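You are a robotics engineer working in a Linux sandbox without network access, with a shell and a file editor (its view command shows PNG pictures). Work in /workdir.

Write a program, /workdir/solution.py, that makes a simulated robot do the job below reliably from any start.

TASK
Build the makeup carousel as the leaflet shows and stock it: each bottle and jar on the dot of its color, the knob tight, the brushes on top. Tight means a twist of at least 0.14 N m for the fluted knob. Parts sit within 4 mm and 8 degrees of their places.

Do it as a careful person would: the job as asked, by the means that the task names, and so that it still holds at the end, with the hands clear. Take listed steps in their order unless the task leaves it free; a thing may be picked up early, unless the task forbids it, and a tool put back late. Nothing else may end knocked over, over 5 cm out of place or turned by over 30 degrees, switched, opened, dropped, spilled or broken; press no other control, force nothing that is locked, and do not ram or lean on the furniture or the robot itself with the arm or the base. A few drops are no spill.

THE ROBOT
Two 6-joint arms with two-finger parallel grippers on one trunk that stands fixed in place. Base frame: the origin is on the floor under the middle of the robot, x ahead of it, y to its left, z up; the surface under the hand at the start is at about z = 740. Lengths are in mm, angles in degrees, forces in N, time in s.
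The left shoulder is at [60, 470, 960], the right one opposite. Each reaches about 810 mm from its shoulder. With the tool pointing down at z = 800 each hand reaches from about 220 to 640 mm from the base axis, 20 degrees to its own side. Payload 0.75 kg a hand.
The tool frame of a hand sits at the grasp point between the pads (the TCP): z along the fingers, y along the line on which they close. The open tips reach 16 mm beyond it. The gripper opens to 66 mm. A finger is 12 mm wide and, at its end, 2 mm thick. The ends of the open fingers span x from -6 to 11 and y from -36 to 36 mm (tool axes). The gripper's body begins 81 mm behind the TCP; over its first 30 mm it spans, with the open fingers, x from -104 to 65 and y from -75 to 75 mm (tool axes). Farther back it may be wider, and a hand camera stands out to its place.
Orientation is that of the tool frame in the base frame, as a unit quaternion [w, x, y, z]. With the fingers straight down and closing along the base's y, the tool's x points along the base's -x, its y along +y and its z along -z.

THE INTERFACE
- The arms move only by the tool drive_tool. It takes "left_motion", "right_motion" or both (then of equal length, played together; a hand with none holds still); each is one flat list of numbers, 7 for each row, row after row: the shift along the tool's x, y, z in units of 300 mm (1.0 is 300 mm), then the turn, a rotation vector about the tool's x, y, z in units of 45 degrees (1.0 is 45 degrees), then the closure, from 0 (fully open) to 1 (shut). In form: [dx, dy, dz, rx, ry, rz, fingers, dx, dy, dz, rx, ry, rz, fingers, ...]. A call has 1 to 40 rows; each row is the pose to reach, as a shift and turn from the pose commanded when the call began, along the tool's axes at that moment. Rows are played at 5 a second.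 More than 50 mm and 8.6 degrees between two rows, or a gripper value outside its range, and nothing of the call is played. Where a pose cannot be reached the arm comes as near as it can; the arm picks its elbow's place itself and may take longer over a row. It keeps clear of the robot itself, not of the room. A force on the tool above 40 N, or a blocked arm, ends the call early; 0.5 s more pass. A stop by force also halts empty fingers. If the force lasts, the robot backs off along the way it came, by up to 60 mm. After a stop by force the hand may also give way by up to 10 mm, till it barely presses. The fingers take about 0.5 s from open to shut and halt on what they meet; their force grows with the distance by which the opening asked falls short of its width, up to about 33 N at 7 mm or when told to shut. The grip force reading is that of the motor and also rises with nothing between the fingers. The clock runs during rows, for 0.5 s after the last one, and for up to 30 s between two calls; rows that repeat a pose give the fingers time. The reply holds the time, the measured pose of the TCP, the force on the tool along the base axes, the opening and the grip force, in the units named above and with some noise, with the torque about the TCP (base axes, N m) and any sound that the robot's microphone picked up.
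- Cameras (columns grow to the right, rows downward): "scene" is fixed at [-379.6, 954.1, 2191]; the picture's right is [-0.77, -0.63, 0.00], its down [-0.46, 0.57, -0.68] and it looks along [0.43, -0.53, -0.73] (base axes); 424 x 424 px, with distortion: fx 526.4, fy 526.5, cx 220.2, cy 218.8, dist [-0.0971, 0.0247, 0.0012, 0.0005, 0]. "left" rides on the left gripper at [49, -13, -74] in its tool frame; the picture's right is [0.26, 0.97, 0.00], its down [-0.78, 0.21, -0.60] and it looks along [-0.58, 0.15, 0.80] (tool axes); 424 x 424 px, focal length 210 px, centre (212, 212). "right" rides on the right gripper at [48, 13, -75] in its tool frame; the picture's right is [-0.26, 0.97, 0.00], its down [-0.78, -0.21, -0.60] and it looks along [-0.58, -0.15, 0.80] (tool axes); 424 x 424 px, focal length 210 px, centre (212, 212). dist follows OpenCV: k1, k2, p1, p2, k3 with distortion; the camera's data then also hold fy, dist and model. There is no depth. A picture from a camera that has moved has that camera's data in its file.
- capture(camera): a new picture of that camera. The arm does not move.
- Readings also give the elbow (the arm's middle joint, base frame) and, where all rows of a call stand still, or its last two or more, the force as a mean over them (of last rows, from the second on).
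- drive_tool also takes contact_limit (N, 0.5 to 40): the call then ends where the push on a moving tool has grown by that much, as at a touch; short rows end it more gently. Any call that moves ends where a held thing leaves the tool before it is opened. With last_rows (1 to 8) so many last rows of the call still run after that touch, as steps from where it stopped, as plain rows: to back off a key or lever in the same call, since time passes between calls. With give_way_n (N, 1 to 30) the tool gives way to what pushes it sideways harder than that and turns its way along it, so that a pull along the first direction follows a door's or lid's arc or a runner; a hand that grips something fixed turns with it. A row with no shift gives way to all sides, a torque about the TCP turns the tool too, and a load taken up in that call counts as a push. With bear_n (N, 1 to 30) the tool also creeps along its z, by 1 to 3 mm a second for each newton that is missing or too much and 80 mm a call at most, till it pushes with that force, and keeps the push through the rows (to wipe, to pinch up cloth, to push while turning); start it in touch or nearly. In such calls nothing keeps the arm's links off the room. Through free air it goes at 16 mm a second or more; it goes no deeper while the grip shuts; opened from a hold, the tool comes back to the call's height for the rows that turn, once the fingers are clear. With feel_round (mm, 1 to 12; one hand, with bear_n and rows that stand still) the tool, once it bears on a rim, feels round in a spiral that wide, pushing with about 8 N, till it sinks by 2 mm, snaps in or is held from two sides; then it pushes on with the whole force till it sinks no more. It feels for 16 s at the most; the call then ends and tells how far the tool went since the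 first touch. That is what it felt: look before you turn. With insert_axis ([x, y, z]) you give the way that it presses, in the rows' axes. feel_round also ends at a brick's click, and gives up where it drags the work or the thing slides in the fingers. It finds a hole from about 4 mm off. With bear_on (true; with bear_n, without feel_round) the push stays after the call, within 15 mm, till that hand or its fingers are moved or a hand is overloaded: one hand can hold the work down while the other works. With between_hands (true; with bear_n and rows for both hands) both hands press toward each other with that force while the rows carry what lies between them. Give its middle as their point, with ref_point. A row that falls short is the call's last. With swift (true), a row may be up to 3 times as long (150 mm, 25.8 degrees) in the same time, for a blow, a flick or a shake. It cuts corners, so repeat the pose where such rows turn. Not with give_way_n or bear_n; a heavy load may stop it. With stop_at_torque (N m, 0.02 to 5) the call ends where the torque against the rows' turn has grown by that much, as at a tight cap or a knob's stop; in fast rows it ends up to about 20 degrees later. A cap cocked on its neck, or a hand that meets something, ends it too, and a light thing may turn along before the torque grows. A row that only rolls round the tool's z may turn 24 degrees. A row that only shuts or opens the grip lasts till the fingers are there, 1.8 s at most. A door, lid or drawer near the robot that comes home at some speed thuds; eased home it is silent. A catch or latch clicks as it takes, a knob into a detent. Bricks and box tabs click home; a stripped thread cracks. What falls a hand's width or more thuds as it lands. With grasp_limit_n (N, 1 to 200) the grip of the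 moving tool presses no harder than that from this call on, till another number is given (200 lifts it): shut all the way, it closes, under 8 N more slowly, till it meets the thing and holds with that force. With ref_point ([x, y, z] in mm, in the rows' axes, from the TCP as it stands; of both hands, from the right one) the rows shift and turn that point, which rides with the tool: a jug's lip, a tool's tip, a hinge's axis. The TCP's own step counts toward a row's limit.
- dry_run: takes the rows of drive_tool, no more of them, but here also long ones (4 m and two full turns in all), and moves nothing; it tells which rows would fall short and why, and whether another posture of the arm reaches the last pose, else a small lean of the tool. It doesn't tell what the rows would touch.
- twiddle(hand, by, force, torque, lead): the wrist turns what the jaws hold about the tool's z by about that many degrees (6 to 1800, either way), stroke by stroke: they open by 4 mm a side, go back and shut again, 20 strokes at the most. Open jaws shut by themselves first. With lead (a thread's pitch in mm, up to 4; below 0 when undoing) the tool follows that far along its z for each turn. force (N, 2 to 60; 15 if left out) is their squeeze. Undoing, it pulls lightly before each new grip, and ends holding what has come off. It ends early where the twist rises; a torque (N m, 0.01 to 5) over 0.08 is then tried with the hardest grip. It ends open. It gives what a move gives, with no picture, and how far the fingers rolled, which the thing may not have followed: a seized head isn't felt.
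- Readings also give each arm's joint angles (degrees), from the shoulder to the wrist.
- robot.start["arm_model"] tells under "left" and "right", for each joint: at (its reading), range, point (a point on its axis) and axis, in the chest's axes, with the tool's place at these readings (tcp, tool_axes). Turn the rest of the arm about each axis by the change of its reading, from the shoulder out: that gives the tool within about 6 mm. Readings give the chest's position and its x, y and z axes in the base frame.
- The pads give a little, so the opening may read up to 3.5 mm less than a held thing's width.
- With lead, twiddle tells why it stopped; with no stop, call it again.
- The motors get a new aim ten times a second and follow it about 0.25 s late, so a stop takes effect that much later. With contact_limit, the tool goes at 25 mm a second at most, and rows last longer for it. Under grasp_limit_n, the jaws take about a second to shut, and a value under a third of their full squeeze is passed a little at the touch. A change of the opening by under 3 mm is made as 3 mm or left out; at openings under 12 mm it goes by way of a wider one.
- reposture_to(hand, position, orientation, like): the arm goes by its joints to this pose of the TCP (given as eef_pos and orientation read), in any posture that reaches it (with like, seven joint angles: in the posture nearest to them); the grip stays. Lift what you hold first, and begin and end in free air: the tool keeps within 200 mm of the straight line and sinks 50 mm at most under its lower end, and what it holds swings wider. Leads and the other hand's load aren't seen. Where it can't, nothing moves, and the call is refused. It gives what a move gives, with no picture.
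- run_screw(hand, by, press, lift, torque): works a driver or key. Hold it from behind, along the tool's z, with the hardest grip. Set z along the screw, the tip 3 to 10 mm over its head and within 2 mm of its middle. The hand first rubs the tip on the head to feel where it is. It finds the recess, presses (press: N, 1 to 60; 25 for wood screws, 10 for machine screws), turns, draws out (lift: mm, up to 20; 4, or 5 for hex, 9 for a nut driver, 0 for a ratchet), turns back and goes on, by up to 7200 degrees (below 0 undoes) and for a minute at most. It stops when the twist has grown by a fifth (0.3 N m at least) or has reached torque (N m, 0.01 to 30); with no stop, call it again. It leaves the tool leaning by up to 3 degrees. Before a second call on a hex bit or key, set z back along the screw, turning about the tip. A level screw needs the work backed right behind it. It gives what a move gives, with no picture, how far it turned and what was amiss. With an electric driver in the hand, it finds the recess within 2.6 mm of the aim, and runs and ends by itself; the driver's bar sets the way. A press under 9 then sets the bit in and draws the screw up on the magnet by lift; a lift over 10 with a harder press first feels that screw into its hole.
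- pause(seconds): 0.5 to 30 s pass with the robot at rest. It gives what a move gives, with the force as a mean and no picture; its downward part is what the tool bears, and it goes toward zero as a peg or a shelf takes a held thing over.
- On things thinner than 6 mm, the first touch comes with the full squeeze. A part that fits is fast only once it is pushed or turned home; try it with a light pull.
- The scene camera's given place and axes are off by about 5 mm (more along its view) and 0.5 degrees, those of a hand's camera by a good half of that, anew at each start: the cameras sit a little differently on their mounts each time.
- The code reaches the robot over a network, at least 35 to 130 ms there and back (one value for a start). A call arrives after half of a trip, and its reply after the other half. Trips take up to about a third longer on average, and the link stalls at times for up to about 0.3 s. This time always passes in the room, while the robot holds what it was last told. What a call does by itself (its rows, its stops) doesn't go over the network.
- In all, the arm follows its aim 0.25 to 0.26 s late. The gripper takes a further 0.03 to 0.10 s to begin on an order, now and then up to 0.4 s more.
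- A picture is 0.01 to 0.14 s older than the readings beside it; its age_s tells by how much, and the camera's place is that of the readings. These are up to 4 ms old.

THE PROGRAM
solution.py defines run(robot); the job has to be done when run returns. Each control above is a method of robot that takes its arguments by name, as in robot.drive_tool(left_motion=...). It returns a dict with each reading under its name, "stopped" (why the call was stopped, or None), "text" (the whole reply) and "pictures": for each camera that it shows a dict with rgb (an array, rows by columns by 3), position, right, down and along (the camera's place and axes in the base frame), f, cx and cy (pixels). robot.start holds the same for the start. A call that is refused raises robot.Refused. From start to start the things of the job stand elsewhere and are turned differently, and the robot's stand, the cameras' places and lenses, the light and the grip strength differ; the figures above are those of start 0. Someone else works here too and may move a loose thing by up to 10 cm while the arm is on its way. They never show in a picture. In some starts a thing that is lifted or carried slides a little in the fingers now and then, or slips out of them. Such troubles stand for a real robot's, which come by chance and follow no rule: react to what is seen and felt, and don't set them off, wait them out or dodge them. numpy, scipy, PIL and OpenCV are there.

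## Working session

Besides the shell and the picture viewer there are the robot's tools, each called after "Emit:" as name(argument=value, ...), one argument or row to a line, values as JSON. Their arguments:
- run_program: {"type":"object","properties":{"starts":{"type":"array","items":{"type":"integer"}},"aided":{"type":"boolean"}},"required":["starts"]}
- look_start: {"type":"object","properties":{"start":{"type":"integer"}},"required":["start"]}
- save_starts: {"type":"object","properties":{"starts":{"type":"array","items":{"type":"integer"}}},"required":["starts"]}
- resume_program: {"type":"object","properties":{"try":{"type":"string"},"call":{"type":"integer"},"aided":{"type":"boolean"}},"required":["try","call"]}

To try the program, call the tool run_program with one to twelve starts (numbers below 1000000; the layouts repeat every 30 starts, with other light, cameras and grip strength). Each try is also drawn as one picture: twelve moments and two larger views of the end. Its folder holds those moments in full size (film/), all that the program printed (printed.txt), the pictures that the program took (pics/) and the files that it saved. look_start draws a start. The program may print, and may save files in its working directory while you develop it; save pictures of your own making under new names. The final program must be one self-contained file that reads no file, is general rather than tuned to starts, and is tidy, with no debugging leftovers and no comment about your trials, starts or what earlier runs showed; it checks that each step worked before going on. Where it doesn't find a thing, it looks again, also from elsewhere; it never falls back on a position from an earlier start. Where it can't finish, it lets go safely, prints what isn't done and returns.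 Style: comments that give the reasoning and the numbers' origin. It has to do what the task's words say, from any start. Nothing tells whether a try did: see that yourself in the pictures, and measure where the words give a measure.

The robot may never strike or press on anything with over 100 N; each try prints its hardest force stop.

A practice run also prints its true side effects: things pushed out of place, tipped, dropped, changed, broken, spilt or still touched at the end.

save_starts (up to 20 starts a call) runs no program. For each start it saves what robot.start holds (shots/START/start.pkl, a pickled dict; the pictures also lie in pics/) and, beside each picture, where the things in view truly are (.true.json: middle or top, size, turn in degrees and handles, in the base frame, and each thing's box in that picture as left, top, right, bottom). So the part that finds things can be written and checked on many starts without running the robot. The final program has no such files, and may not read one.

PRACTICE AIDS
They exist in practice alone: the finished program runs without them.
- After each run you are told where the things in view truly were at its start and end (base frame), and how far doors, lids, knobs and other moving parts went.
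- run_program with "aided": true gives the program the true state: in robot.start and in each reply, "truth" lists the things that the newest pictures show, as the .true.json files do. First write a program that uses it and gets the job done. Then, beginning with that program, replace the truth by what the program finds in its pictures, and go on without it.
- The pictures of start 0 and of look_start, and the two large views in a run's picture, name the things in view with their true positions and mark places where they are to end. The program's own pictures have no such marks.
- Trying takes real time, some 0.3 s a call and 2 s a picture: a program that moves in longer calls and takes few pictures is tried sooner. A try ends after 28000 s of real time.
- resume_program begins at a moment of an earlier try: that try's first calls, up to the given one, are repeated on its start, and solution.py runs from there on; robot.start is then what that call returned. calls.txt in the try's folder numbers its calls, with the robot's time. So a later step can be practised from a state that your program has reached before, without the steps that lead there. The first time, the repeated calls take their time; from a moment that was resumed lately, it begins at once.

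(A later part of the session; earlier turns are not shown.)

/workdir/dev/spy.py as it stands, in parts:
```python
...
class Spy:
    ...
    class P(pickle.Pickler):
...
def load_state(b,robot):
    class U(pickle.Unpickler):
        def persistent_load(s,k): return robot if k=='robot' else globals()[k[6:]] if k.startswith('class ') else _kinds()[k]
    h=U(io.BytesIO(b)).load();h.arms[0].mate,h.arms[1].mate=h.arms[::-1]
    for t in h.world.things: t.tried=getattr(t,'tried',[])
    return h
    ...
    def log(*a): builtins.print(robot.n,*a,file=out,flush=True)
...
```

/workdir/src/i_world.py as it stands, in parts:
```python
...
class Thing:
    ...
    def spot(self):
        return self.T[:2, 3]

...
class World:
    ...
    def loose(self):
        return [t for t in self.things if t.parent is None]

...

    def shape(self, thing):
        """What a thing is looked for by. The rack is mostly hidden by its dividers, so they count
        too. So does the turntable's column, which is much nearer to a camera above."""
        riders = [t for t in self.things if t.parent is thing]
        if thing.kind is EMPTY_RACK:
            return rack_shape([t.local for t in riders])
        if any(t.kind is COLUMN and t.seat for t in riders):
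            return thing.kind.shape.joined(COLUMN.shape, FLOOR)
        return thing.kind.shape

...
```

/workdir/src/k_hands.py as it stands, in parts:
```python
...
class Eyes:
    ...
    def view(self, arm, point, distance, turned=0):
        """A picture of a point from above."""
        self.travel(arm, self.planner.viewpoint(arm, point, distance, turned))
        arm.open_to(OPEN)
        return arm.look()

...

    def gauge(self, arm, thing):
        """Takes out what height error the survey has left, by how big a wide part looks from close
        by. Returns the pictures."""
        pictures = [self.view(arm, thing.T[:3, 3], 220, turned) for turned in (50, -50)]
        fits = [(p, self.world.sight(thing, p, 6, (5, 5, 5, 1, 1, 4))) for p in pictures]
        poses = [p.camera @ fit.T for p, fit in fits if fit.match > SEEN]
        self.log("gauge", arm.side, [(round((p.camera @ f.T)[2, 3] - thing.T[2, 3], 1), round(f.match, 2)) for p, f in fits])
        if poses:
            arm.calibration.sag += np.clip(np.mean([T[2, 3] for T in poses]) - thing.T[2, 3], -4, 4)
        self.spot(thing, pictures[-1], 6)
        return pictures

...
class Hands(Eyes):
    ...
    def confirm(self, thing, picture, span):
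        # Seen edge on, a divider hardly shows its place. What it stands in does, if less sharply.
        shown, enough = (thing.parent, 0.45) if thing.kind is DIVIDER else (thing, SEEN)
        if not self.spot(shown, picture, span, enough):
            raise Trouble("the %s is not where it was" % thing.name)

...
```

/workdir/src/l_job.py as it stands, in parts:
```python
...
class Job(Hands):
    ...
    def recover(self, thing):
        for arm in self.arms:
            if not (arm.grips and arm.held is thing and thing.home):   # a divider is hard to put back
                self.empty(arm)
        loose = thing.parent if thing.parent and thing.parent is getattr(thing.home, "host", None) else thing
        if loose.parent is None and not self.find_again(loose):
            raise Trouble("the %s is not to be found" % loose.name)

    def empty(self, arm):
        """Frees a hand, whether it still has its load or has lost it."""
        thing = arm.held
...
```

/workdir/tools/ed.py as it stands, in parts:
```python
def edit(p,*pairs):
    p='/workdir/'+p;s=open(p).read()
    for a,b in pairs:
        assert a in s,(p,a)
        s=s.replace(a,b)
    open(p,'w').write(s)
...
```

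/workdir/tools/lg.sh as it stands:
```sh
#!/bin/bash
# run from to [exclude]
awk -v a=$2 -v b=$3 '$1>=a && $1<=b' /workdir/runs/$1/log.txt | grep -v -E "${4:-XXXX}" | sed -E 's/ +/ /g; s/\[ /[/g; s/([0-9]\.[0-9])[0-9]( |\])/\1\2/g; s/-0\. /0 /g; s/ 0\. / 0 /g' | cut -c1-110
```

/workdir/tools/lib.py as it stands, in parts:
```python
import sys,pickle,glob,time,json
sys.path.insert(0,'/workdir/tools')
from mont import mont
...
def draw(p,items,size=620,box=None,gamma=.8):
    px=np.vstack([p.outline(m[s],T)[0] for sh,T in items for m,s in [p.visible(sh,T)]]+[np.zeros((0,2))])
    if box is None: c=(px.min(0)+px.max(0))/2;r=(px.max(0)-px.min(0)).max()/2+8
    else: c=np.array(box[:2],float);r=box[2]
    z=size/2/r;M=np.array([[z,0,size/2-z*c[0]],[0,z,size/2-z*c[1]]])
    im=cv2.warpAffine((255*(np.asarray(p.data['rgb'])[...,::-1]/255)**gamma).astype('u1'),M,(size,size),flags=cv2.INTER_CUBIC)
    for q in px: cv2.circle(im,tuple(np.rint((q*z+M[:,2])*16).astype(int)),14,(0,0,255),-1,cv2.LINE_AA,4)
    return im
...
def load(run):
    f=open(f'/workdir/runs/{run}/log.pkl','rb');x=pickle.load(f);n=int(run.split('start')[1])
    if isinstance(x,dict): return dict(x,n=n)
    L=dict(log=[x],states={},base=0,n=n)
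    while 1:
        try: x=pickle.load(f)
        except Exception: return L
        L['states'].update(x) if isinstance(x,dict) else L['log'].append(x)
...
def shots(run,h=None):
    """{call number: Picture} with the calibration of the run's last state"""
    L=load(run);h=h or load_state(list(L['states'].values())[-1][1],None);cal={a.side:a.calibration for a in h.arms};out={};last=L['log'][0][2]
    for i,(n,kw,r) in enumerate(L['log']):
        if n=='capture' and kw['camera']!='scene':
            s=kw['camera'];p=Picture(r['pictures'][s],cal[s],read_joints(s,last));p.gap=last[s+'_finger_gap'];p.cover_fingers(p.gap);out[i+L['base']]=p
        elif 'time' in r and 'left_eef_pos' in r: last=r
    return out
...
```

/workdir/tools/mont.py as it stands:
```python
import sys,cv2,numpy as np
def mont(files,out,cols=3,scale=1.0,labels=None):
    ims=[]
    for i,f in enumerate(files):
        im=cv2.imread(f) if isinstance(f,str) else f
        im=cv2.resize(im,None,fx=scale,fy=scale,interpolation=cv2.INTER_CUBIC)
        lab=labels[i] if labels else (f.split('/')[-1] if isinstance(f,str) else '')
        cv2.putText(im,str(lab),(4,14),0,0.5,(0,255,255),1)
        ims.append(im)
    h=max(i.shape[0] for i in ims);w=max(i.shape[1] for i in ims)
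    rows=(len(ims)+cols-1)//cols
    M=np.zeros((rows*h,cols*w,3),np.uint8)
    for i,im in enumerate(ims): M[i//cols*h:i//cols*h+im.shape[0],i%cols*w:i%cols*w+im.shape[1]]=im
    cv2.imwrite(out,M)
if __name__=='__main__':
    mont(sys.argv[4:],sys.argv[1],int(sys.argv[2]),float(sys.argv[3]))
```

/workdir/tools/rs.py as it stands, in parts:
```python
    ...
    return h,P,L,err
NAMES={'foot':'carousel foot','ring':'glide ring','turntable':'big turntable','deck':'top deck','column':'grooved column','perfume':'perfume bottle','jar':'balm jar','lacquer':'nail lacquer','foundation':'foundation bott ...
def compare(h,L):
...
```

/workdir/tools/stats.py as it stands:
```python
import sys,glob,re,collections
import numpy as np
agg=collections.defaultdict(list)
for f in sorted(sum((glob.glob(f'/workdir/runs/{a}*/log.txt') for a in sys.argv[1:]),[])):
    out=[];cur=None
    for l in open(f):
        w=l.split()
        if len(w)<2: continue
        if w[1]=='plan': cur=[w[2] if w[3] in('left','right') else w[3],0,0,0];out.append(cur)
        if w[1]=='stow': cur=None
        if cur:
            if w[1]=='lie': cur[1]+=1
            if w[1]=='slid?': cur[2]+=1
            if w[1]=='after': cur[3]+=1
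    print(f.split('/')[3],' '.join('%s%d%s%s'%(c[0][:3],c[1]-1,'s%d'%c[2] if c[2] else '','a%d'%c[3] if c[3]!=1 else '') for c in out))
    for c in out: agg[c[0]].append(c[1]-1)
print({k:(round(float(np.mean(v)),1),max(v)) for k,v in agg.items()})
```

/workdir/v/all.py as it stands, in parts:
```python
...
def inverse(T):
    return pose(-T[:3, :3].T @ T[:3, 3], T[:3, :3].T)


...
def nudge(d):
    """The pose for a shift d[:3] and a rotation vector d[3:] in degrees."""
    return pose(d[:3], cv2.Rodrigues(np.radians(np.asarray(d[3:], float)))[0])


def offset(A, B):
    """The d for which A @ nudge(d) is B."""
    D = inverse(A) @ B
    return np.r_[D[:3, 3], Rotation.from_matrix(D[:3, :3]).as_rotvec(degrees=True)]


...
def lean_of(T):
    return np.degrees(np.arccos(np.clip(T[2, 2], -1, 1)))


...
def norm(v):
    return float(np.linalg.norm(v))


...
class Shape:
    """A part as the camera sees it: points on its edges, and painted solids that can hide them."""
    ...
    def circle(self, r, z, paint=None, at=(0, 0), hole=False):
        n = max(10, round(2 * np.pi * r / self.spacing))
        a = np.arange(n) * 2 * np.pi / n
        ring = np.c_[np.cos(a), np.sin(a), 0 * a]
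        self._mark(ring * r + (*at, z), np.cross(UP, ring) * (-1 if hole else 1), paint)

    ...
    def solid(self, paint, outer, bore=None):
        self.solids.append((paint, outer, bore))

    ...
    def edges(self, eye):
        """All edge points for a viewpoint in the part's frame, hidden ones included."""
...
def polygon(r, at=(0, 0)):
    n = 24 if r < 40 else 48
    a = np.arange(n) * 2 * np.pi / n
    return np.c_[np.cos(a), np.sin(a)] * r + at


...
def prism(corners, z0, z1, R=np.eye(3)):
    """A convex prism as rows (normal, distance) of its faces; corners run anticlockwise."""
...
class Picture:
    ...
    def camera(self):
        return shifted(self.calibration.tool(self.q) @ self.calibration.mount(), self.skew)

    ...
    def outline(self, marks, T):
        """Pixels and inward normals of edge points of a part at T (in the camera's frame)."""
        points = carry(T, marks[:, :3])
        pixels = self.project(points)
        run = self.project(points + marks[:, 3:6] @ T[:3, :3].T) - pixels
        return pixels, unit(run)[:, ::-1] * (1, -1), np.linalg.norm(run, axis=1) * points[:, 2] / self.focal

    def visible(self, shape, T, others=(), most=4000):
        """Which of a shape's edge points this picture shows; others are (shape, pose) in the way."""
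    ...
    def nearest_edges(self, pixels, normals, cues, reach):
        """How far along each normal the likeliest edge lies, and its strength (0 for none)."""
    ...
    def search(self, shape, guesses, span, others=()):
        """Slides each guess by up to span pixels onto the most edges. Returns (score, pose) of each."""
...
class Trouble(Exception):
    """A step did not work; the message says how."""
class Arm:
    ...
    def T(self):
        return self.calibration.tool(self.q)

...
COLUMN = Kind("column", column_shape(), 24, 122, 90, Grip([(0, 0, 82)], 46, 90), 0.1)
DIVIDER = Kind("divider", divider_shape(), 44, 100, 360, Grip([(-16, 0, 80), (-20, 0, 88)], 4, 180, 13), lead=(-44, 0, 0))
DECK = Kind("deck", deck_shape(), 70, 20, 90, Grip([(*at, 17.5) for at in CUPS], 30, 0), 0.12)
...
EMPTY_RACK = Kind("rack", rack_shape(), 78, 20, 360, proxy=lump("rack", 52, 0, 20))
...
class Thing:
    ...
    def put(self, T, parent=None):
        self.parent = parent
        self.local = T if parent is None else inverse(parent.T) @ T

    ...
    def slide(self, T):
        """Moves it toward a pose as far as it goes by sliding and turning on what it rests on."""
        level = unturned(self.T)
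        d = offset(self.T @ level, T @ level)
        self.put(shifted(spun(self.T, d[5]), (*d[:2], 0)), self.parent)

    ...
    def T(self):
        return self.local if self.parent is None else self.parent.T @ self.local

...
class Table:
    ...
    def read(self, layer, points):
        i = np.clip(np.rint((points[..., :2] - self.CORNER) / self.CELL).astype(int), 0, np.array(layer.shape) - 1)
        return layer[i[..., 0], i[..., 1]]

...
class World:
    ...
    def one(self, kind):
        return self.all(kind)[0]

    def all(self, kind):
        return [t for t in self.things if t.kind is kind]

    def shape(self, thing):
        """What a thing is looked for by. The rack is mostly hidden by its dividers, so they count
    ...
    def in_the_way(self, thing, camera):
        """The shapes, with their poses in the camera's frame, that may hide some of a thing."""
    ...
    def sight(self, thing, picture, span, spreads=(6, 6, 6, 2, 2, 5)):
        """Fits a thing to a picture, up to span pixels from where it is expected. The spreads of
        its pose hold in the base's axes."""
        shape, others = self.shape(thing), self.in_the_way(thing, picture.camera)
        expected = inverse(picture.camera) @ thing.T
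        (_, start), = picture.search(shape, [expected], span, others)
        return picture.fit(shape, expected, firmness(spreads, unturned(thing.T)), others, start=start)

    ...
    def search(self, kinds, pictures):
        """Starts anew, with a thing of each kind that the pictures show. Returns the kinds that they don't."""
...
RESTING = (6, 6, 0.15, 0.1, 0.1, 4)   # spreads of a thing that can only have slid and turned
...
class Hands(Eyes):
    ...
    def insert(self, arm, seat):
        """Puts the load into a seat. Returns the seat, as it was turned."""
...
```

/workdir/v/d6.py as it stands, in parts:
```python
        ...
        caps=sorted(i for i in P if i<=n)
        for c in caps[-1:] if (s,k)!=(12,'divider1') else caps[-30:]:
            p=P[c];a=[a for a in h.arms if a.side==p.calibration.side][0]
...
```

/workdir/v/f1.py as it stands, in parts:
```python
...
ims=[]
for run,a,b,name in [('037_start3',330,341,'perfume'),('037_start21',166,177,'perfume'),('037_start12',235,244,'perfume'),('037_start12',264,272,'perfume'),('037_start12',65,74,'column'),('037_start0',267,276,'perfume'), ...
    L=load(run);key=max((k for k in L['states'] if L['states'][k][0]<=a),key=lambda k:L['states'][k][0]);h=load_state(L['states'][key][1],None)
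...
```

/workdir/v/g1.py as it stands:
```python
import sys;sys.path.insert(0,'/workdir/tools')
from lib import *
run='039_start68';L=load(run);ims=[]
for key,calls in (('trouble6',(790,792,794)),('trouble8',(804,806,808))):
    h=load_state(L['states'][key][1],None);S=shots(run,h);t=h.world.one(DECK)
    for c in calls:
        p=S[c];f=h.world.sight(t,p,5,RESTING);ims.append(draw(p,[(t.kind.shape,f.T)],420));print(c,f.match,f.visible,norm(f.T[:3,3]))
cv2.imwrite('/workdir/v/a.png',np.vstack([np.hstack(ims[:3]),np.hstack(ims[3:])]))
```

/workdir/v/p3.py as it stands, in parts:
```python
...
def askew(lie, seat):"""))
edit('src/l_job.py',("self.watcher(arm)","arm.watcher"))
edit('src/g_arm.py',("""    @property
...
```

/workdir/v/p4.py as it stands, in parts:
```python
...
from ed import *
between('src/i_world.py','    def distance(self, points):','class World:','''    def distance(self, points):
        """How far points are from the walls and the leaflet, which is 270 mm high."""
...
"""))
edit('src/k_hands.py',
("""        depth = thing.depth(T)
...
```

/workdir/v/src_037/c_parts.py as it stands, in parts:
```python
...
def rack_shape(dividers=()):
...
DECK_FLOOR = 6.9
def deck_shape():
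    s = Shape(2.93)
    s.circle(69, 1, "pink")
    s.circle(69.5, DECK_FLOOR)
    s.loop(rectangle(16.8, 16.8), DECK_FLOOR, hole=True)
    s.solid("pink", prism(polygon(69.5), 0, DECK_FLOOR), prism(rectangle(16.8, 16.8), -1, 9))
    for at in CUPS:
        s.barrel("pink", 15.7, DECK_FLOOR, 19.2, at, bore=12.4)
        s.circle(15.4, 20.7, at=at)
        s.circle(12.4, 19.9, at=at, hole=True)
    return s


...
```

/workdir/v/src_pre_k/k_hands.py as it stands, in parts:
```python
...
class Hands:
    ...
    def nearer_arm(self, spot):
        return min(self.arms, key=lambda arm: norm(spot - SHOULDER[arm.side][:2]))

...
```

View /workdir/v/a.png

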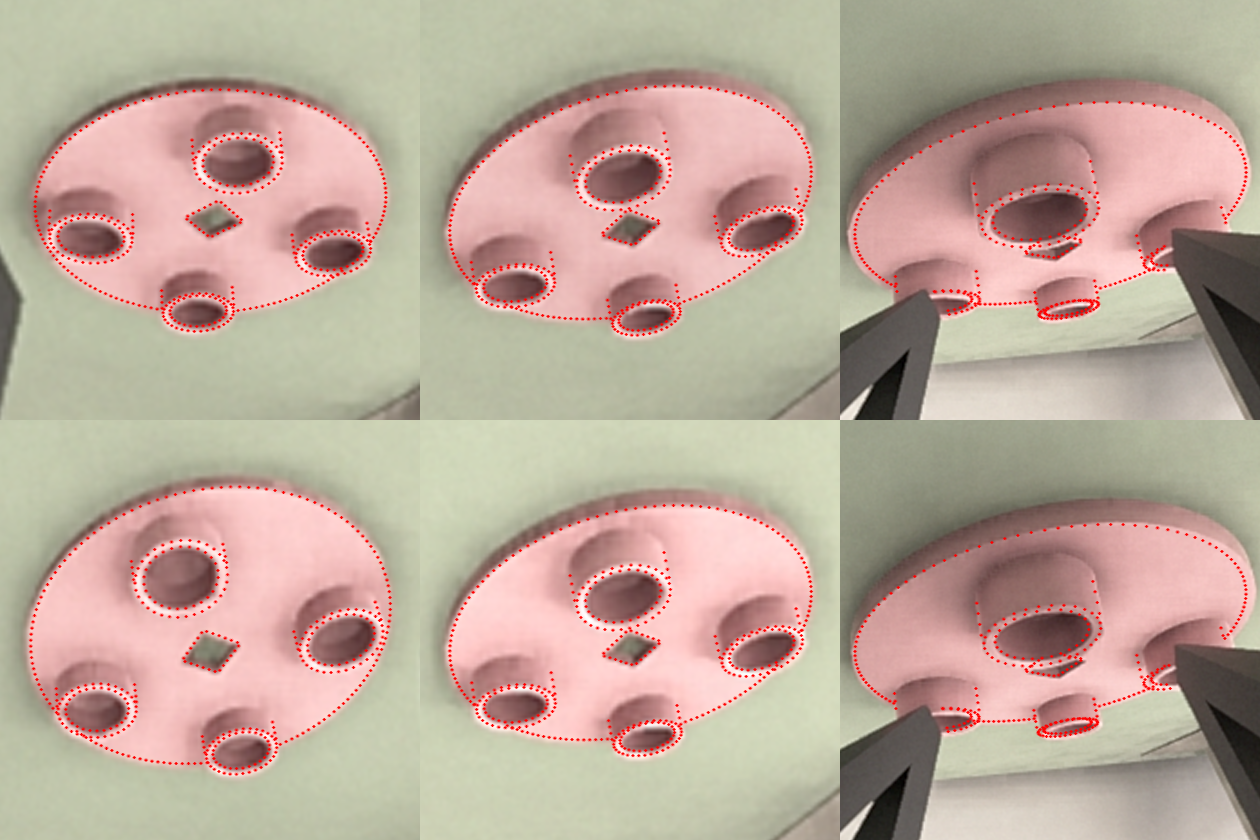

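```bash
cd /workdir && cat > tools/margins.py <<'EOF'
import sys,glob,re,collections,numpy as np
D=collections.defaultdict(list)
for pre in sys.argv[1:]:
  for f in sorted(glob.glob('/workdir/runs/%s_*/log.txt'%pre)):
    cur='';lines=open(f).read().splitlines();st=f.split('start')[1].split('/')[0]
    for i,l in enumerate(lines):
        w=l.split()
        if len(w)<3: continue
        if w[1] in('plan','stow'): cur=w[2] if w[3] in('left','right') else w[3]
        m=re.match(r'(\d+) (spot|held|after|rocked) ?([a-z ]*)\[(.*)\] ([\d.]+) ([\d.]+)',l)
        if m and float(m[6])>.08: D[m[2],(m[3].split()or[cur])[-1] if m[2]=='spot' else cur].append((float(m[5]),st+':'+m[1]))
        if w[1]=='knob': D['knob',''].append((float(w[3]),st+':'+w[0]))
for k in sorted(D):
    v=sorted(D[k]);a=np.array([x[0] for x in v]);print(*k,len(a),np.percentile(a,[2,10,50]).round(2),*['%.2f@%s'%x for x in v[:4]])
EOF
python3 tools/margins.py 035 039; python3 tools/stats.py 039; grep -h SAY runs/039*/log.txt | cut -c1-100 | grep -v "built and"
```

```text
after brush 159 [0.57 0.63 0.73] 0.55@23:1000 0.55@5:968 0.56@70:935 0.57@23:1016
after column 20 [0.73 0.76 0.82] 0.72@68:598 0.74@19:444 0.76@70:464 0.77@5:424
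after deck 19 [0.86 0.87 0.91] 0.86@5:612 0.87@14:648 0.87@66:652 0.88@18:616
after divider 80 [0.72 0.8  0.89] 0.72@62:702 0.72@80:560 0.72@87:501 0.74@23:520
after foundation 40 [0.77 0.82 0.86] 0.77@5:399 0.77@66:437 0.79@21:415 0.81@70:436
after jar 44 [0.69 0.76 0.84] 0.68@23:312 0.69@66:252 0.70@82:278 0.75@66:278
after knob 19 [0.83 0.86 0.93] 0.82@71:682 0.85@82:715 0.86@66:678 0.89@80:657
after lacquer 40 [0.83 0.86 0.91] 0.80@21:308 0.84@5:328 0.85@5:306 0.86@14:339
after perfume 20 [0.86 0.87 0.92] 0.86@68:521 0.87@62:342 0.87@66:366 0.89@23:394
after ring 20 [0.89 0.92 0.95] 0.87@16:188 0.91@19:163 0.92@80:152 0.94@23:207
after turntable 20 [0.91 0.93 0.95] 0.90@19:205 0.93@5:211 0.93@71:197 0.94@66:200
held brush 235 [0.69 0.77 0.89] 0.64@23:997 0.65@23:994 0.67@18:938 0.68@19:995
held column 62 [0.84 0.86 0.92] 0.84@68:585 0.84@68:595 0.84@87:450 0.85@68:591
held deck 60 [0.67 0.84 0.9 ] 0.63@23:661 0.66@87:663 0.72@87:658 0.79@62:719
held divider 511 [0.66 0.72 0.87] 0.56@19:626 0.59@23:517 0.61@13:625 0.62@14:509
held foundation 178 [0.81 0.85 0.9 ] 0.75@62:81 0.76@23:80 0.79@66:400 0.80@62:85
held jar 152 [0.73 0.79 0.96] 0.67@16:286 0.70@19:262 0.71@60:248 0.73@7:313
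held knob 68 [0.85 0.9  0.94] 0.81@66:668 0.84@5:628 0.86@82:704 0.88@23:685
held lacquer 136 [0.79 0.88 0.95] 0.75@68:169 0.75@68:447 0.79@23:325 0.79@68:479
held perfume 79 [0.83 0.86 0.92] 0.80@21:63 0.82@13:345 0.83@18:326 0.83@18:329
held ring 77 [0.63 0.89 0.96] 0.31@25:168 0.47@68:190 0.77@23:122 0.77@7:130
held turntable 129 [0.74 0.81 0.87] 0.35@5:193 0.45@13:205 0.72@68:315 0.75@68:321
knob  171 [0.88 0.9  0.95] 0.84@23:718 0.85@5:834 0.85@7:716 0.88@14:735
rocked brush 153 [0.77 0.8  0.89] 0.73@23:971 0.74@66:919 0.76@66:975 0.77@23:994
rocked column 41 [0.73 0.74 0.77] 0.72@68:591 0.73@19:441 0.73@68:595 0.74@5:416
rocked deck 25 [0.66 0.67 0.74] 0.66@25:700 0.67@23:664 0.67@25:702 0.68@14:643
rocked divider 169 [0.67 0.72 0.8 ] 0.63@87:483 0.64@68:760 0.67@66:526 0.67@68:626
rocked foundation 103 [0.66 0.71 0.8 ] 0.62@18:375 0.62@18:378 0.66@86:416 0.67@86:413
rocked jar 86 [0.71 0.8  0.89] 0.67@62:263 0.70@60:276 0.72@23:309 0.73@23:306
rocked knob 39 [0.77 0.93 0.96] 0.70@5:636 0.79@80:654 0.92@18:636 0.93@18:638
rocked lacquer 82 [0.73 0.78 0.83] 0.71@23:331 0.72@23:334 0.74@7:360 0.76@21:330
rocked perfume 48 [0.76 0.79 0.86] 0.76@23:388 0.76@7:384 0.77@7:387 0.78@18:326
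spot brush 174 [0.78 0.83 0.91] 0.74@18:923 0.75@23:981 0.78@16:930 0.78@23:93
spot column 42 [0.76 0.81 0.88] 0.75@19:424 0.76@87:434 0.79@68:578 0.80@68:576
spot deck 349 [0.41 0.67 0.83] 0.21@68:788 0.23@86:624 0.25@68:790 0.27@68:785
spot foot 151 [0.24 0.8  0.97] 0.02@7:125 0.10@7:145 0.12@7:147 0.24@7:149
spot foundation 102 [0.75 0.8  0.86] 0.72@87:410 0.74@66:409 0.75@23:73 0.75@25:447
spot jar 116 [0.01 0.7  0.86] 0.00@66:220 0.00@66:223 0.00@66:225 0.03@60:226
spot knob 58 [0.74 0.86 0.94] 0.72@19:659 0.73@23:132 0.81@23:673 0.83@70:115
spot lacquer 106 [0.83 0.9  0.94] 0.78@68:463 0.81@68:465 0.83@23:52 0.85@5:285
spot perfume 55 [0.31 0.8  0.9 ] 0.28@68:69 0.28@68:72 0.70@68:119 0.71@68:98
spot rack 160 [0.78 0.85 0.93] 0.64@68:606 0.68@68:743 0.73@68:604 0.78@68:741
spot ring 72 [0.82 0.86 0.93] 0.63@25:157 0.81@23:112 0.83@14:96 0.83@68:182
spot turntable 918 [0.64 0.72 0.82] 0.10@13:175 0.10@13:181 0.12@13:179 0.44@23:350
039_start60 rin1 tur4 jar-1a0 jar1s1 jar1 lac1 lac1 per1 fou1 fou1 col1 div1 div1 div1 div1s2 dec1 kno1 bru1 bru1 bru1 bru1a6
039_start62 rin1 tur2 jar2 jar1 lac1 lac1 per1 fou2 fou5 col1 div1s1 div1 div3 div1s1 dec1 kno1 bru1 bru1 bru1 bru1a8
039_start66 rin1 tur4 jar-1a0 jar1a2 jar1 lac1 lac1 per3 fou3 fou2 col1 div1s1 div1s1 div1s1 div1s2 dec1 kno1 bru1 bru1 bru1 bru1a6
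039_start68 rin1 tur-1a0 tur5s1 jar5 jar1 lac1 lac2 per2 fou1 fou1 col1 div1s3 div1s1 div1 div1s1 dec-1a0 dec-1a0 dec-1a0
039_start70 rin1 tur6 jar1 jar2 lac1 lac1 per1 fou1 fou1 col1 div1 div1s1 div1 div1s1 dec1 kno1 bru1s1 bru1s1a3 bru1s1 bru1a7
039_start71 rin1 tur1 jar1 jar1 lac1 lac1 per1 fou8 fou1 col1 div1 div1 div2s1 div1 dec1 kno1 bru1 bru1 bru1 bru1a9
039_start80 rin1 tur1 jar1 jar1 lac1 lac1 per1 fou3 fou1 col1 div2s1 div1 div1s1 div1s1 dec2 kno1 bru1 bru1 bru1 bru1a6
039_start82 rin1 tur3 jar1 jar1 lac1 lac1 per2 fou1 fou2 col1 div1 div1s1 div1 div1 dec1 kno1 bru1 bru1 bru1 bru1a7
039_start86 rin1 tur3 jar1 jar1 lac1 lac1 per1 fou1 fou1 col1 div1 div1 div1 div1 dec-1a0 dec1 kno1 bru2 bru1 bru1 bru1a6
039_start87 rin1 tur4 jar2 jar1 lac1 lac1 per2 fou1 fou1 col1 div1 div1 div1 div1s1 dec-1a0 dec2s2 kno1 bru2 bru2 bru1 bru1a9
{'ring': (1.0, 1), 'turntable': (2.9, 6), 'jar': (1.1, 5), 'lacquer': (1.1, 2), 'perfume': (1.5, 3), 'foundation': (1.9, 8), 'column': (1.0, 1), 'divider': (1.1, 3), 'deck': (0.4, 2), 'knob': (1.0, 1), 'brush': (1.1, 2)}
226 SAY Try 1 with the yellow jar: the yellow jar is not where it was.
621 SAY Try 1 with the divider: the divider sticks.
220 SAY Try 1 with the yellow jar: the yellow jar is not where it was.
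63 SAY Try 1 with the perfume: the perfume slipped out of the fingers.
93 SAY Try 2 with the perfume: there was no way to move the perfume.
114 SAY Try 3 with the perfume: there was no way to move the perfume.
291 SAY Try 1 with the turntable: the turntable slipped out of the fingers.
785 SAY Try 1 with the deck: the deck is not where it was.
794 SAY Try 2 with the deck: the deck is not where it was.
801 SAY Try 3 with the deck: the deck is not where it was.
808 SAY Try 4 with the deck: the deck is not where it was.
815 SAY Try 5 with the deck: the deck is not where it was.
823 SAY Try 6 with the deck: the deck is not where it was.
832 SAY Try 7 with the deck: the deck is not where it was.
833 SAY Giving up: the deck would not go into its place.
835 SAY Not done: the deck is not in its place; the brush is not in its place; the brush is not in i
624 SAY Try 1 with the deck: the deck is not where it was.
641 SAY Try 1 with the deck: the deck slipped out of the fingers.
```

```bash
cd /workdir && tools/lg.sh 039_start62 572 650 | cut -c1-90 | head -64
```

```text
572 lowered 29 [2.4 -0.1 32.7 -0.2 -0.6 0.1 ] [-3.9, -5.6, 0.8]
573 lowered 23 [3.8 -0.5 28.3 -0.2 -0.8 0.2] [0.6, 1.7, 3.5]
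574 lowered 18 [2.9 -0.3 22.8 -0.2 -0.6 0.1] [0.9, 2.0, 2.7]
575 lowered 13 [3.3 -0.4 16.4 -0.2 -0.5 0.1] [-3.7, -6.3, 0.9]
576 lowered 6 [2.9 -0.2 9.7 -0.1 -0.7 0.1] [1.6, 3.9, 3.6]
577 lowered 0 [3.1 -0.7 2.8 -0.1 -0.7 -0.0] [-4.9, -5.9, 0.1]
578 lowered -2 [2.0 -0.7 0.7 -0.1 -0.5 -0.1 ] [1.1, 1.0, 1.6]
580 held left [0.4 0 -0.3 0 -0.5 0 ] 0.8 0.34
580 spot turntable [0.1 0.1 0.0 0.0] 0.8 0.25
583 lowered 15 [5.4 -0.4 21.7 -0.2 -1.1 0.0] [-4.6, -7.1, 0.2]
585 held left [-0.3 0 0.0 0 0.5 0 ] 0.8 0.37
585 spot turntable [-0.1 -0.1 0.0 -0.0] 0.8 0.26
588 lowered 27 [3.5 -0.7 33.3 -0.3 -0.6 0.2] [9.2, 15.2, -0.5]
590 held left [0.0 0 0.3 0 -0.0 0 ] 0.8 0.39
590 spot turntable [0.0 -0.0 0.0 -0.0] 0.8 0.27
592 lowered 39 [2. -0.0 43.7 -0.2 -0.6 0.9] [0.9, 2.3, 3.5]
593 lowered 34 [3.3 0.2 38.1 -0.1 -0.8 0.9] [1.4, 3.2, 4.8]
594 lowered 28 [3.7 0.6 32.6 -0.3 -0.8 1.5] [-0.9, -1.4, 2.1]
595 lowered 23 [3.0 0.5 27.0 -0.2 -0.8 1.1] [0.2, 1.8, 2.7]
596 lowered 17 [2.6 0.0 20.1 -0.3 -0.6 1.3] [-1.7, -1.1, 1.8]
597 lowered 10 [3.0 0.6 15.5 -0.2 -0.7 1.3] [1.2, 1.7, 3.0]
598 lowered 6 [2.5 0.2 12.6 -0.1 -0.6 1.2] [-0.6, -0.5, 8.9]
600 held left [-0.1 0 0.1 0 -0.0 0 ] 0.8 0.35
600 spot turntable [-0.0 0.0 0.0 -0.2] 0.8 0.25
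603 lowered 17 [0.5 -1.5 20.5 -0.2 -0.3 -0.9 ] [1.2, 4.4, 2.7]
604 lowered 11 [1.0 -1.6 14.6 -0.2 -0.2 -1.1 ] [-2.2, -3.5, 2.8]
605 lowered 5 [3.8 -1.4 12.9 -0.2 -0.9 -1.1 ] [2.5, 4.1, 5.5]
607 held left [0.2 0 0.1 0 -0.3 0 ] 0.8 0.35
607 spot turntable [-0.0 -0.2 0.0 -0.0] 0.8 0.25
609 lowered 18 [2.2 1.4 23.6 -0.3 -0.6 2.4] [-4.5, -4.2, 1.6]
610 lowered 14 [0.6 1.6 18.4 -0.2 -0.3 2.6 ] [-0.3, -0.1, 2.9]
611 lowered 8 [1.9 1.5 14.4 -0.3 -0.6 2.5] [1.4, 2.6, 4.0]
613 held left [0.0 0 -0.0 0 -0.0 0 ] 0.8 0.35
613 spot turntable [-0.1 0.0 0.0 -0.0] 0.8 0.25
614 lowered 17 [-0.1 -1.0 19.6 -0.0 -0.1 -2.2] [-1.9, -4.0, 1.6]
615 lowered 10 [1.3 -3.4 14.7 -0.3 -0.3 -2.5] [-0.9, -0.2, 4.1]
616 lowered 5 [3.9 -3.2 12.5 -0.4 -1.0 -2.5] [4.0, 4.7, 8.0]
618 held left [-0.2 0 -0.2 0 -0.1 0 ] 0.8 0.35
618 spot turntable [-0.0 -0.4 0.0 0.0] 0.7 0.22
621 held left [0.3 0 0.1 0 0 0 ] 0.8 0.35
621 rocked [-0.1 -0.0 0.0 -0.1 0.3 -0.0] 0.8 0.24
621 lie [0.0 -0.7 29.3 -0.6 -0.1 0.0] 0.4 [-6.8, -10.8, -3.1]
621 SAY Try 1 with the divider: the divider sticks.
622 MARK trouble1 1430 63 249
629 spot turntable [0.1 2.1 -0.0 -0.3 ] 0.8 0.27
629 spot turntable [0.4 -2.0 0.0 0.3] 0.7 0.18
629 post [-0.8 -2.2 0.3] 0.8 0.27
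629 held left [-0.5 0 -0.4 0 0.2 0 ] 0.9 0.5
629 held right [0. 0.0 0 -0.0 0 0.0] 0.9 0.28
630 held left [-0.1 0 -0.3 0 -0.0 0 ] 0.9 0.5
630 spot turntable [0.2 -0.1 0.0 -0.3] 0.8 0.3
636 held left [0.5 0 -0.0 0 -0.0 0 ] 0.8 0.49
636 rocked [-0.1 -0.3 0.2 -0.2 0.1 0.1] 0.7 0.29
636 lie [1.5 -0.1 93.0 -0.3 -0.5 -0.1] 0.3 [3.9, 4.3, 3.9]
637 lowered 60 [0.0 0.2 58.9 -0.2 -0.0 0.0] [0.5, -0.5, 1.6]
638 lowered 49 [0.0 0.5 49.4 -0.1 -0.2 -0.0] [3.3, 2.6, 4.3]
639 lowered 39 [0.8 0.5 41.9 -0.1 -0.2 0.0] [-0.5, 0.5, 3.3]
640 lowered 32 [0.1 0.6 33.2 -0.1 -0.2 0.1] [2.2, 3.3, 4.3]
641 lowered 23 [1.0 0.6 25.9 -0.1 -0.6 0.0] [1.6, 1.9, 2.8]
642 lowered 16 [-0.7 0.8 18.1 -0.0 -0.1 -0.0] [0.8, 1.5, 2.2]
643 lowered 8 [-0.5 0.5 9.1 -0.1 -0.1 0.0] [-3.6, -4.4, 1.6]
644 lowered -1 [-0.7 0.8 2.2 -0.1 -0.2 0.0] [1.7, 3.9, 4.5]
645 lowered -2 [-0.3 1.5 0.4 0.0 -0.0 0.0] [-8.5, -13.3, -2.1]
647 held left [0.4 0 0.0 0 0.0 0 ] 0.7 0.34
```

```bash
cd /workdir && cat > v/g2.py <<'EOF'
import sys;sys.path.insert(0,'/workdir/tools')
from lib import *
ims=[]
for run in ('037_start21','037_start12','037_start3','037_start0'):
  L=load(run)
  for key in ('divider1','divider2'):
    n=L['states'][key][0];h=load_state(L['states'][key][1],None);S=shots(run,h);P=[S[i] for i in sorted(S) if i<=n][-3:];w=h.world
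    rack=w.one(EMPTY_RACK);f=[w.sight(rack,p,4,RESTING) for p in P];rack.slide(P[0].camera@f[0].T);out=[]
    for t in w.all(DIVIDER):
        leans=np.arange(-6,7,1.5);poses=[t.home.T@nudge((0,0,0,a,0,0)) for a in leans]
        sc=np.array([[s for s,_ in p.search(DIVIDER.shape,inverse(p.camera)@poses,1,w.in_the_way(t,p.camera))] for p in P])
        t.put(poses[sc.sum(0).argmax()],rack);out.append((leans[sc.sum(0).argmax()],leans[sc.argmax(1)].tolist()))
    print(run,key,[round(x.match,2) for x in f],out)
    if key=='divider2': ims+=[draw(p,[(w.shape(rack),inverse(p.camera)@rack.T)],300) for p in P]
cv2.imwrite('/workdir/v/a.png',np.vstack([np.hstack(ims[k::3]) for k in range(3)]))
EOF
python3 v/g2.py
```

```text
037_start21 divider1 [0.6, 0.73, 0.74] [(np.float64(-6.0), [-6.0, -4.5, -6.0]), (np.float64(6.0), [6.0, 6.0, 4.5]), (np.float64(0.0), [-1.5, 0.0, 0.0]), (np.float64(0.0), [0.0, 0.0, -1.5])]
037_start21 divider2 [0.74, 0.72, 0.65] [(np.float64(-4.5), [-4.5, -3.0, -6.0]), (np.float64(6.0), [6.0, 6.0, 4.5]), (np.float64(0.0), [0.0, -1.5, 0.0]), (np.float64(0.0), [0.0, 1.5, -1.5])]
037_start12 divider1 [0.89, 0.95, 0.91] [(np.float64(0.0), [0.0, 0.0, 0.0]), (np.float64(0.0), [1.5, 1.5, 0.0]), (np.float64(0.0), [0.0, 0.0, -1.5]), (np.float64(1.5), [0.0, 1.5, 1.5])]
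037_start12 divider2 [0.67, 0.61, 0.66] [(np.float64(0.0), [0.0, 3.0, 1.5]), (np.float64(6.0), [6.0, 4.5, 6.0]), (np.float64(-6.0), [-6.0, -6.0, -6.0]), (np.float64(0.0), [0.0, 1.5, -1.5])]
037_start3 divider1 [0.9, 0.88, 0.98] [(np.float64(-1.5), [0.0, -1.5, -1.5]), (np.float64(0.0), [0.0, 0.0, 0.0]), (np.float64(0.0), [1.5, 0.0, 0.0]), (np.float64(0.0), [0.0, 0.0, 0.0])]
037_start3 divider2 [0.9, 0.96, 0.96] [(np.float64(0.0), [0.0, 0.0, 0.0]), (np.float64(0.0), [0.0, 0.0, 0.0]), (np.float64(0.0), [0.0, 0.0, 0.0]), (np.float64(0.0), [0.0, 0.0, 0.0])]
037_start0 divider1 [0.84, 0.9, 0.93] [(np.float64(0.0), [0.0, 0.0, 0.0]), (np.float64(0.0), [0.0, 0.0, 0.0]), (np.float64(0.0), [0.0, 0.0, 0.0]), (np.float64(0.0), [0.0, 0.0, 0.0])]
037_start0 divider2 [0.91, 0.92, 0.92] [(np.float64(0.0), [0.0, 0.0, -1.5]), (np.float64(0.0), [0.0, 0.0, 0.0]), (np.float64(0.0), [0.0, 0.0, 0.0]), (np.float64(0.0), [0.0, 0.0, 0.0])]
```

View /workdir/v/a.png

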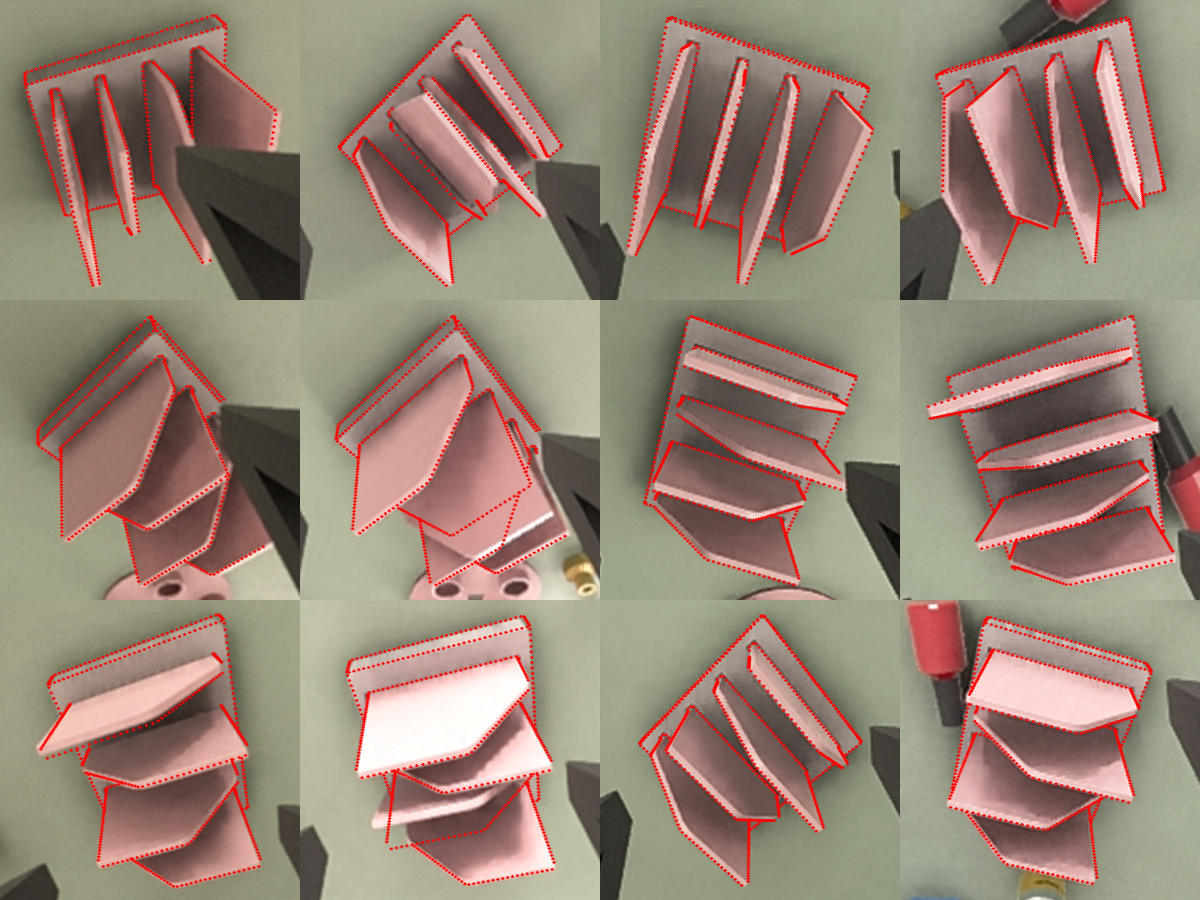

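```bash
cd /workdir && cat > v/g3.py <<'EOF'
import sys,re;sys.path.insert(0,'/workdir/tools')
from lib import *
data=[]
for run in ['039_start%d'%n for n in (60,62,66,68,70,80,82)]:
    L=load(run);n0=L['states']['divider4'][0];h=load_state(L['states']['divider4'][1],None)
    if run.endswith('68'): n0=L['states']['trouble6'][0];h=load_state(L['states']['trouble6'][1],None)
    calls=[int(l.split()[0]) for l in open('/workdir/runs/%s/log.txt'%run) if ' spot deck' in l and int(l.split()[0])>n0][:3]
    S=shots(run,h);t=h.world.one(DECK)
    for c in calls:
        p=S[c];f=h.world.sight(t,p,5,RESTING)
        if f.match>.4: data.append((p,f))
    del L,S
for r,z in [(69,1),(69.5,1),(69.5,0),(70,1),(69,0),(70,2)]:
    out=[]
    for p,f in data:
        s=Shape(2.93);s.circle(r,z,'pink');s.solid('pink',prism(polygon(r),0,7))
        m,seen=p.visible(s,f.T);px,nm,_=p.outline(m[seen],f.T)
        if seen.sum()>10:
            g,st=p.nearest_edges(px,nm,m[seen][:,6:],3);out.append(np.median(g[st>0])*norm(f.T[:3,3])/210)
    print(r,z,np.round(out,1))
EOF
python3 v/g3.py
```

```text
69 1 [-0.8  0.  -0.   0.  -0.2  0.5 -0.6 -0.8 -0.7 -0.1 -0.8  0.6  0.3 -0.5 -0.8]
69.5 1 [-0.1  0.7  0.6  0.9  0.5  1.1 -0.  -0.1 -0.5  0.2  0.   1.2  0.3  0.2  0. ]
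69.5 0 [-0.   0.9  1.2  1.1  0.6  1.2  0.7  0.7  0.5  0.7  0.6  1.1  0.5  1.1  1. ]
70 1 [0.5 0.8 1.3 0.3 1.2 0.8 0.5 0.4 0.1 0.9 0.8 0.6 0.8 0.8 0.9]
69 0 [-0.7  0.2  0.6  0.7 -0.2  0.7  0.1  0.2 -0.1  0.1 -0.2  0.8  0.1  0.5  0. ]
70 2 [ 0.4  0.9  0.7  1.   1.1  1.3 -0.1 -0.5 -0.5  0.6  0.4  1.5  0.6  0.1  0.2]
```

```bash
cd /workdir && python3 - <<'EOF'
import sys;sys.path.insert(0,'tools')
from ed import *
edit('src/c_parts.py',('''s.circle(69, 1, "pink")''','''s.circle(69.2, 0.8, "pink")'''),('''prism(polygon(69.5), 0, DECK_FLOOR)''','''prism(polygon(69.2), 0, DECK_FLOOR)'''))
edit('src/k_hands.py',('''        if not self.spot(shown, picture, span, enough):
''','''        # Some views show only faint edges. What was found there time and again needs less proof.
        if not self.spot(shown, picture, span, max(enough - 0.06 * (len(thing.tried) - 1), 0.35)):
'''),
('''    def gauge(self, arm, thing):''','''    def see_leans(self, rack):
        """A divider that has fallen back into the rack may lean as far as its slot lets it."""
        arm = self.planner.nearer_arm(rack.spot)
        pictures = [self.view(arm, rack.T[:3, 3], 300, turned) for turned in (0, 70)]
        for divider in self.world.riders(rack):
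            poses, scores = [divider.home.T @ nudge((0, 0, 0, lean, 0, 0)) for lean in (0, -6, 6)], 0
            for p in pictures:
                others = self.world.in_the_way(divider, p.camera)
                scores += np.array([score for score, _ in p.search(DIVIDER.shape, inverse(p.camera) @ poses, 1, others)])
            divider.put(poses[scores.argmax()], rack)
            self.log("lean", round(lean_of(divider.T)), scores)

    def gauge(self, arm, thing):'''))
edit('src/i_world.py',('''        riders = [t for t in self.things if t.parent is thing]
        if thing.kind is EMPTY_RACK:
            return rack_shape([t.local for t in riders])
        if any(t.kind is COLUMN and t.seat for t in riders):''','''        if thing.kind is EMPTY_RACK:
            return rack_shape([t.local for t in self.riders(thing)])
        if any(t.kind is COLUMN and t.seat for t in self.riders(thing)):'''),
('''    def shape(self, thing):''','''    def riders(self, thing):
        return [t for t in self.things if t.parent is thing]

    def shape(self, thing):'''))
edit('src/l_job.py',('''            raise Trouble("the %s is not to be found" % loose.name)
''','''            raise Trouble("the %s is not to be found" % loose.name)
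        if loose is not thing:
            self.see_leans(loose)
'''))
EOF
python3 v/g1.py; python3 - <<'EOF'
import sys;sys.path.insert(0,'/workdir/tools')
from lib import *
# margins of the deck as a guide and as a load with the new rim
for run in ('039_start60','039_start71'):
    L=load(run);h=load_state(L['states']['tight1'][1],None);S=shots(run,h);n=L['states']['tight1'][0];t=h.world.one(DECK)
    calls=[int(l.split()[0]) for l in open('/workdir/runs/%s/log.txt'%run) if ' spot deck' in l and int(l.split()[0])>n][:2]
    old=[l.split()[-2:] for l in open('/workdir/runs/%s/log.txt'%run) if ' spot deck' in l and int(l.split()[0])>n][:2]
    print(old,[h.world.sight(t,S[c],4,RESTING)[2:] for c in calls])
EOF
```

```text
790 0.768762677484787 0.8313659359190556 375.73949844327416
792 0.7319587628865979 0.8178752107925801 329.78455677424773
794 0.5289473684210526 0.6408094435075885 155.9820631361131
804 0.7408906882591093 0.8330522765598651 328.8365897514137
806 0.7505154639175258 0.8178752107925801 328.74118874437755
808 0.5184210526315789 0.6408094435075885 156.85950463343028
[['0.96', '0.32'], ['0.91', '0.28']] [(0.9285714285714286, 0.3305227655986509), (0.5396039603960396, 0.3406408094435076)]
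[['0.98', '0.35'], ['0.91', '0.33']] [(0.8638297872340426, 0.3962900505902192), (0.811965811965812, 0.3946037099494098)]
```

```bash
cd /workdir && python3 - <<'EOF'
import sys;sys.path.insert(0,'/workdir/tools')
from lib import *
src=open('/workdir/v/src_037/c_parts.py').read();g=dict(globals());exec(src,g);OLD=g['deck_shape']();NEW=DECK.shape
for run in ('039_start60','039_start71','039_start80'):
  L=load(run);S=shots(run)
  for key in ('deck1','knob1','tight1','brush1','brush2'):
    h=load_state(L['states'][key][1],None);n=L['states'][key][0];t=h.world.one(DECK)
    c=max(i for i in S if i<=n);out=[]
    for sh in (OLD,NEW):
        DECK.shape=sh;f=h.world.sight(t,S[c],4,RESTING);out.append((round(f.match,2),round(f.visible,2),offset(t.T,S[c].camera@f.T)[[0,1,5]].round(1)))
    print(run,key,*out)
EOF
```

```text
039_start60 deck1 (0.93, 0.46, array([ 0. , -0. ,  0.1])) (0.94, 0.52, array([0. , 0. , 0.1]))
039_start60 knob1 (0.92, 0.59, array([ 0., -0.,  0.])) (0.92, 0.59, array([ 0., -0.,  0.]))
039_start60 tight1 (0.95, 0.47, array([-0.,  0.,  0.])) (0.95, 0.47, array([-0.,  0.,  0.]))
039_start60 brush1 (0.93, 0.28, array([-0.1,  0.5,  0.6])) (0.93, 0.28, array([-0.1,  0.5,  0.6]))
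039_start60 brush2 (0.84, 0.5, array([-0., -0., -0.])) (0.86, 0.52, array([-0. ,  0.1, -0. ]))
039_start71 deck1 (0.88, 0.5, array([ 0. , -0.4, -0.2])) (0.89, 0.56, array([ 0. , -0.4, -0.2]))
039_start71 knob1 (0.95, 0.56, array([-0., -0.,  0.])) (0.95, 0.56, array([-0., -0.,  0.]))
039_start71 tight1 (0.95, 0.48, array([ 0., -0.,  0.])) (0.95, 0.48, array([ 0., -0.,  0.]))
039_start71 brush1 (0.93, 0.33, array([0., 0., 0.])) (0.93, 0.33, array([0., 0., 0.]))
039_start71 brush2 (0.87, 0.3, array([ 0.,  0., -0.])) (0.87, 0.3, array([ 0.,  0., -0.]))
039_start80 deck1 (0.9, 0.47, array([ 0.1, -0.5,  0.1])) (0.92, 0.54, array([-0. , -0.6,  0.1]))
039_start80 knob1 (0.93, 0.56, array([0., 0., 0.])) (0.93, 0.56, array([0., 0., 0.]))
039_start80 tight1 (0.97, 0.44, array([ 0., -0.,  0.])) (0.97, 0.44, array([ 0., -0.,  0.]))
039_start80 brush1 (0.9, 0.27, array([-0. , -0. ,  0.1])) (0.9, 0.27, array([-0. , -0. ,  0.1]))
039_start80 brush2 (0.82, 0.25, array([ 0., -0., -0.])) (0.82, 0.25, array([ 0., -0., -0.]))
```

```bash
cd /workdir && cat > v/g4.py <<'EOF'
import sys,re;sys.path.insert(0,'/workdir/tools')
from lib import *
import os
for run,name,call in [('039_start60','balm jar',226),('039_start66','balm jar',220),('039_start86','top deck',624),('039_start68','top deck',785),('035_start7','carousel foot',125),('035_start13','big turntable',175)]:
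    L=load(run);seen=[];last=None;print(run,name)
    first=[t['centre'] for n,kw,r in L['log'][:49] for t in r.get('truth') or [] if t['name']==name]
    known={tuple(np.round(c[:2])) for c in first}
    for i,(n,kw,r) in enumerate(L['log'][:call+12]):
        if 'left_eef_pos' in r: last=r
        if n=='capture':
            c=[tuple(np.round(t['centre'][:2]).astype(int).tolist()) for t in r.get('truth') or [] if t['name']==name]
            for x in c:
                if not any(norm(np.subtract(x,y))<8 for y,_,_ in seen): seen.append([x,i,i])
                for s in seen:
                    if norm(np.subtract(x,s[0]))<8: s[2]=i
            if call-4<=i<=call: print('   look',i,kw['camera'],np.round(last[kw['camera']+'_eef_pos']) if kw['camera']!='scene' else '',c)
    print('  ',seen)
EOF
python3 v/g4.py; python3 - <<'EOF'
import sys,re,collections,glob,os;sys.path.insert(0,'/workdir/tools')
from lib import *
C=collections.Counter()
for d in sorted(glob.glob('/workdir/runs/039*')):
    L=load(os.path.basename(d))
    for i,(n,kw,r) in enumerate(L['log']):
        for k in r:
            if 'sound' in k and r[k]: C[str(r[k])[:60]]+=1
        m=re.findall(r'(?im)^.*(?:thud|click|crack|sound|hear).*$',r.get('text',''))
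        for x in m: C[re.sub(r'[\d.]+','#',x)[:90]]+=1
print(C)
EOF
```

```text
039_start60 balm jar
   look 224 right [ 487. -601.  897.] [(426, -625), (526, -587)]
   look 226 right [ 528. -579.  806.] [(426, -625), (471, -541)]
   [[(421, -139), 5, 54], [(526, -587), 5, 224], [(425, -623), 63, 235], [(471, -541), 226, 235]]
039_start66 balm jar
   look 218 right [ 274. -237.  903.] [(381, -458), (273, -235)]
   look 220 right [ 273. -237.  809.] [(381, -458), (321, -303)]
   [[(387, -95), 5, 76], [(273, -235), 5, 218], [(379, -456), 83, 230], [(321, -303), 220, 230]]
039_start86 top deck
   look 622 right [ 529. -188.  900.] [(582, -141)]
   look 624 right [ 553. -176.  791.] [(522, -147)]
   [[(582, -141), 5, 622], [(522, -147), 624, 633]]
039_start68 top deck
   look 783 right [ 581. -241.  894.] [(670, -194)]
   look 785 right [ 630. -221.  786.] [(749, -180)]
   [[(670, -194), 5, 783], [(749, -180), 785, 795]]
035_start7 carousel foot
   look 125 right [337. -17. 831.] [(390, 63)]
   [[(425, 47), 5, 94], [(338, -22), 107, 115], [(390, 63), 117, 134]]
035_start13 big turntable
   look 173 left [451. 393. 899.] [(446, 420)]
   look 175 left [445. 417. 805.] [(544, 440)]
   [[(446, 420), 5, 173], [(544, 440), 175, 184]]
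Counter()
```

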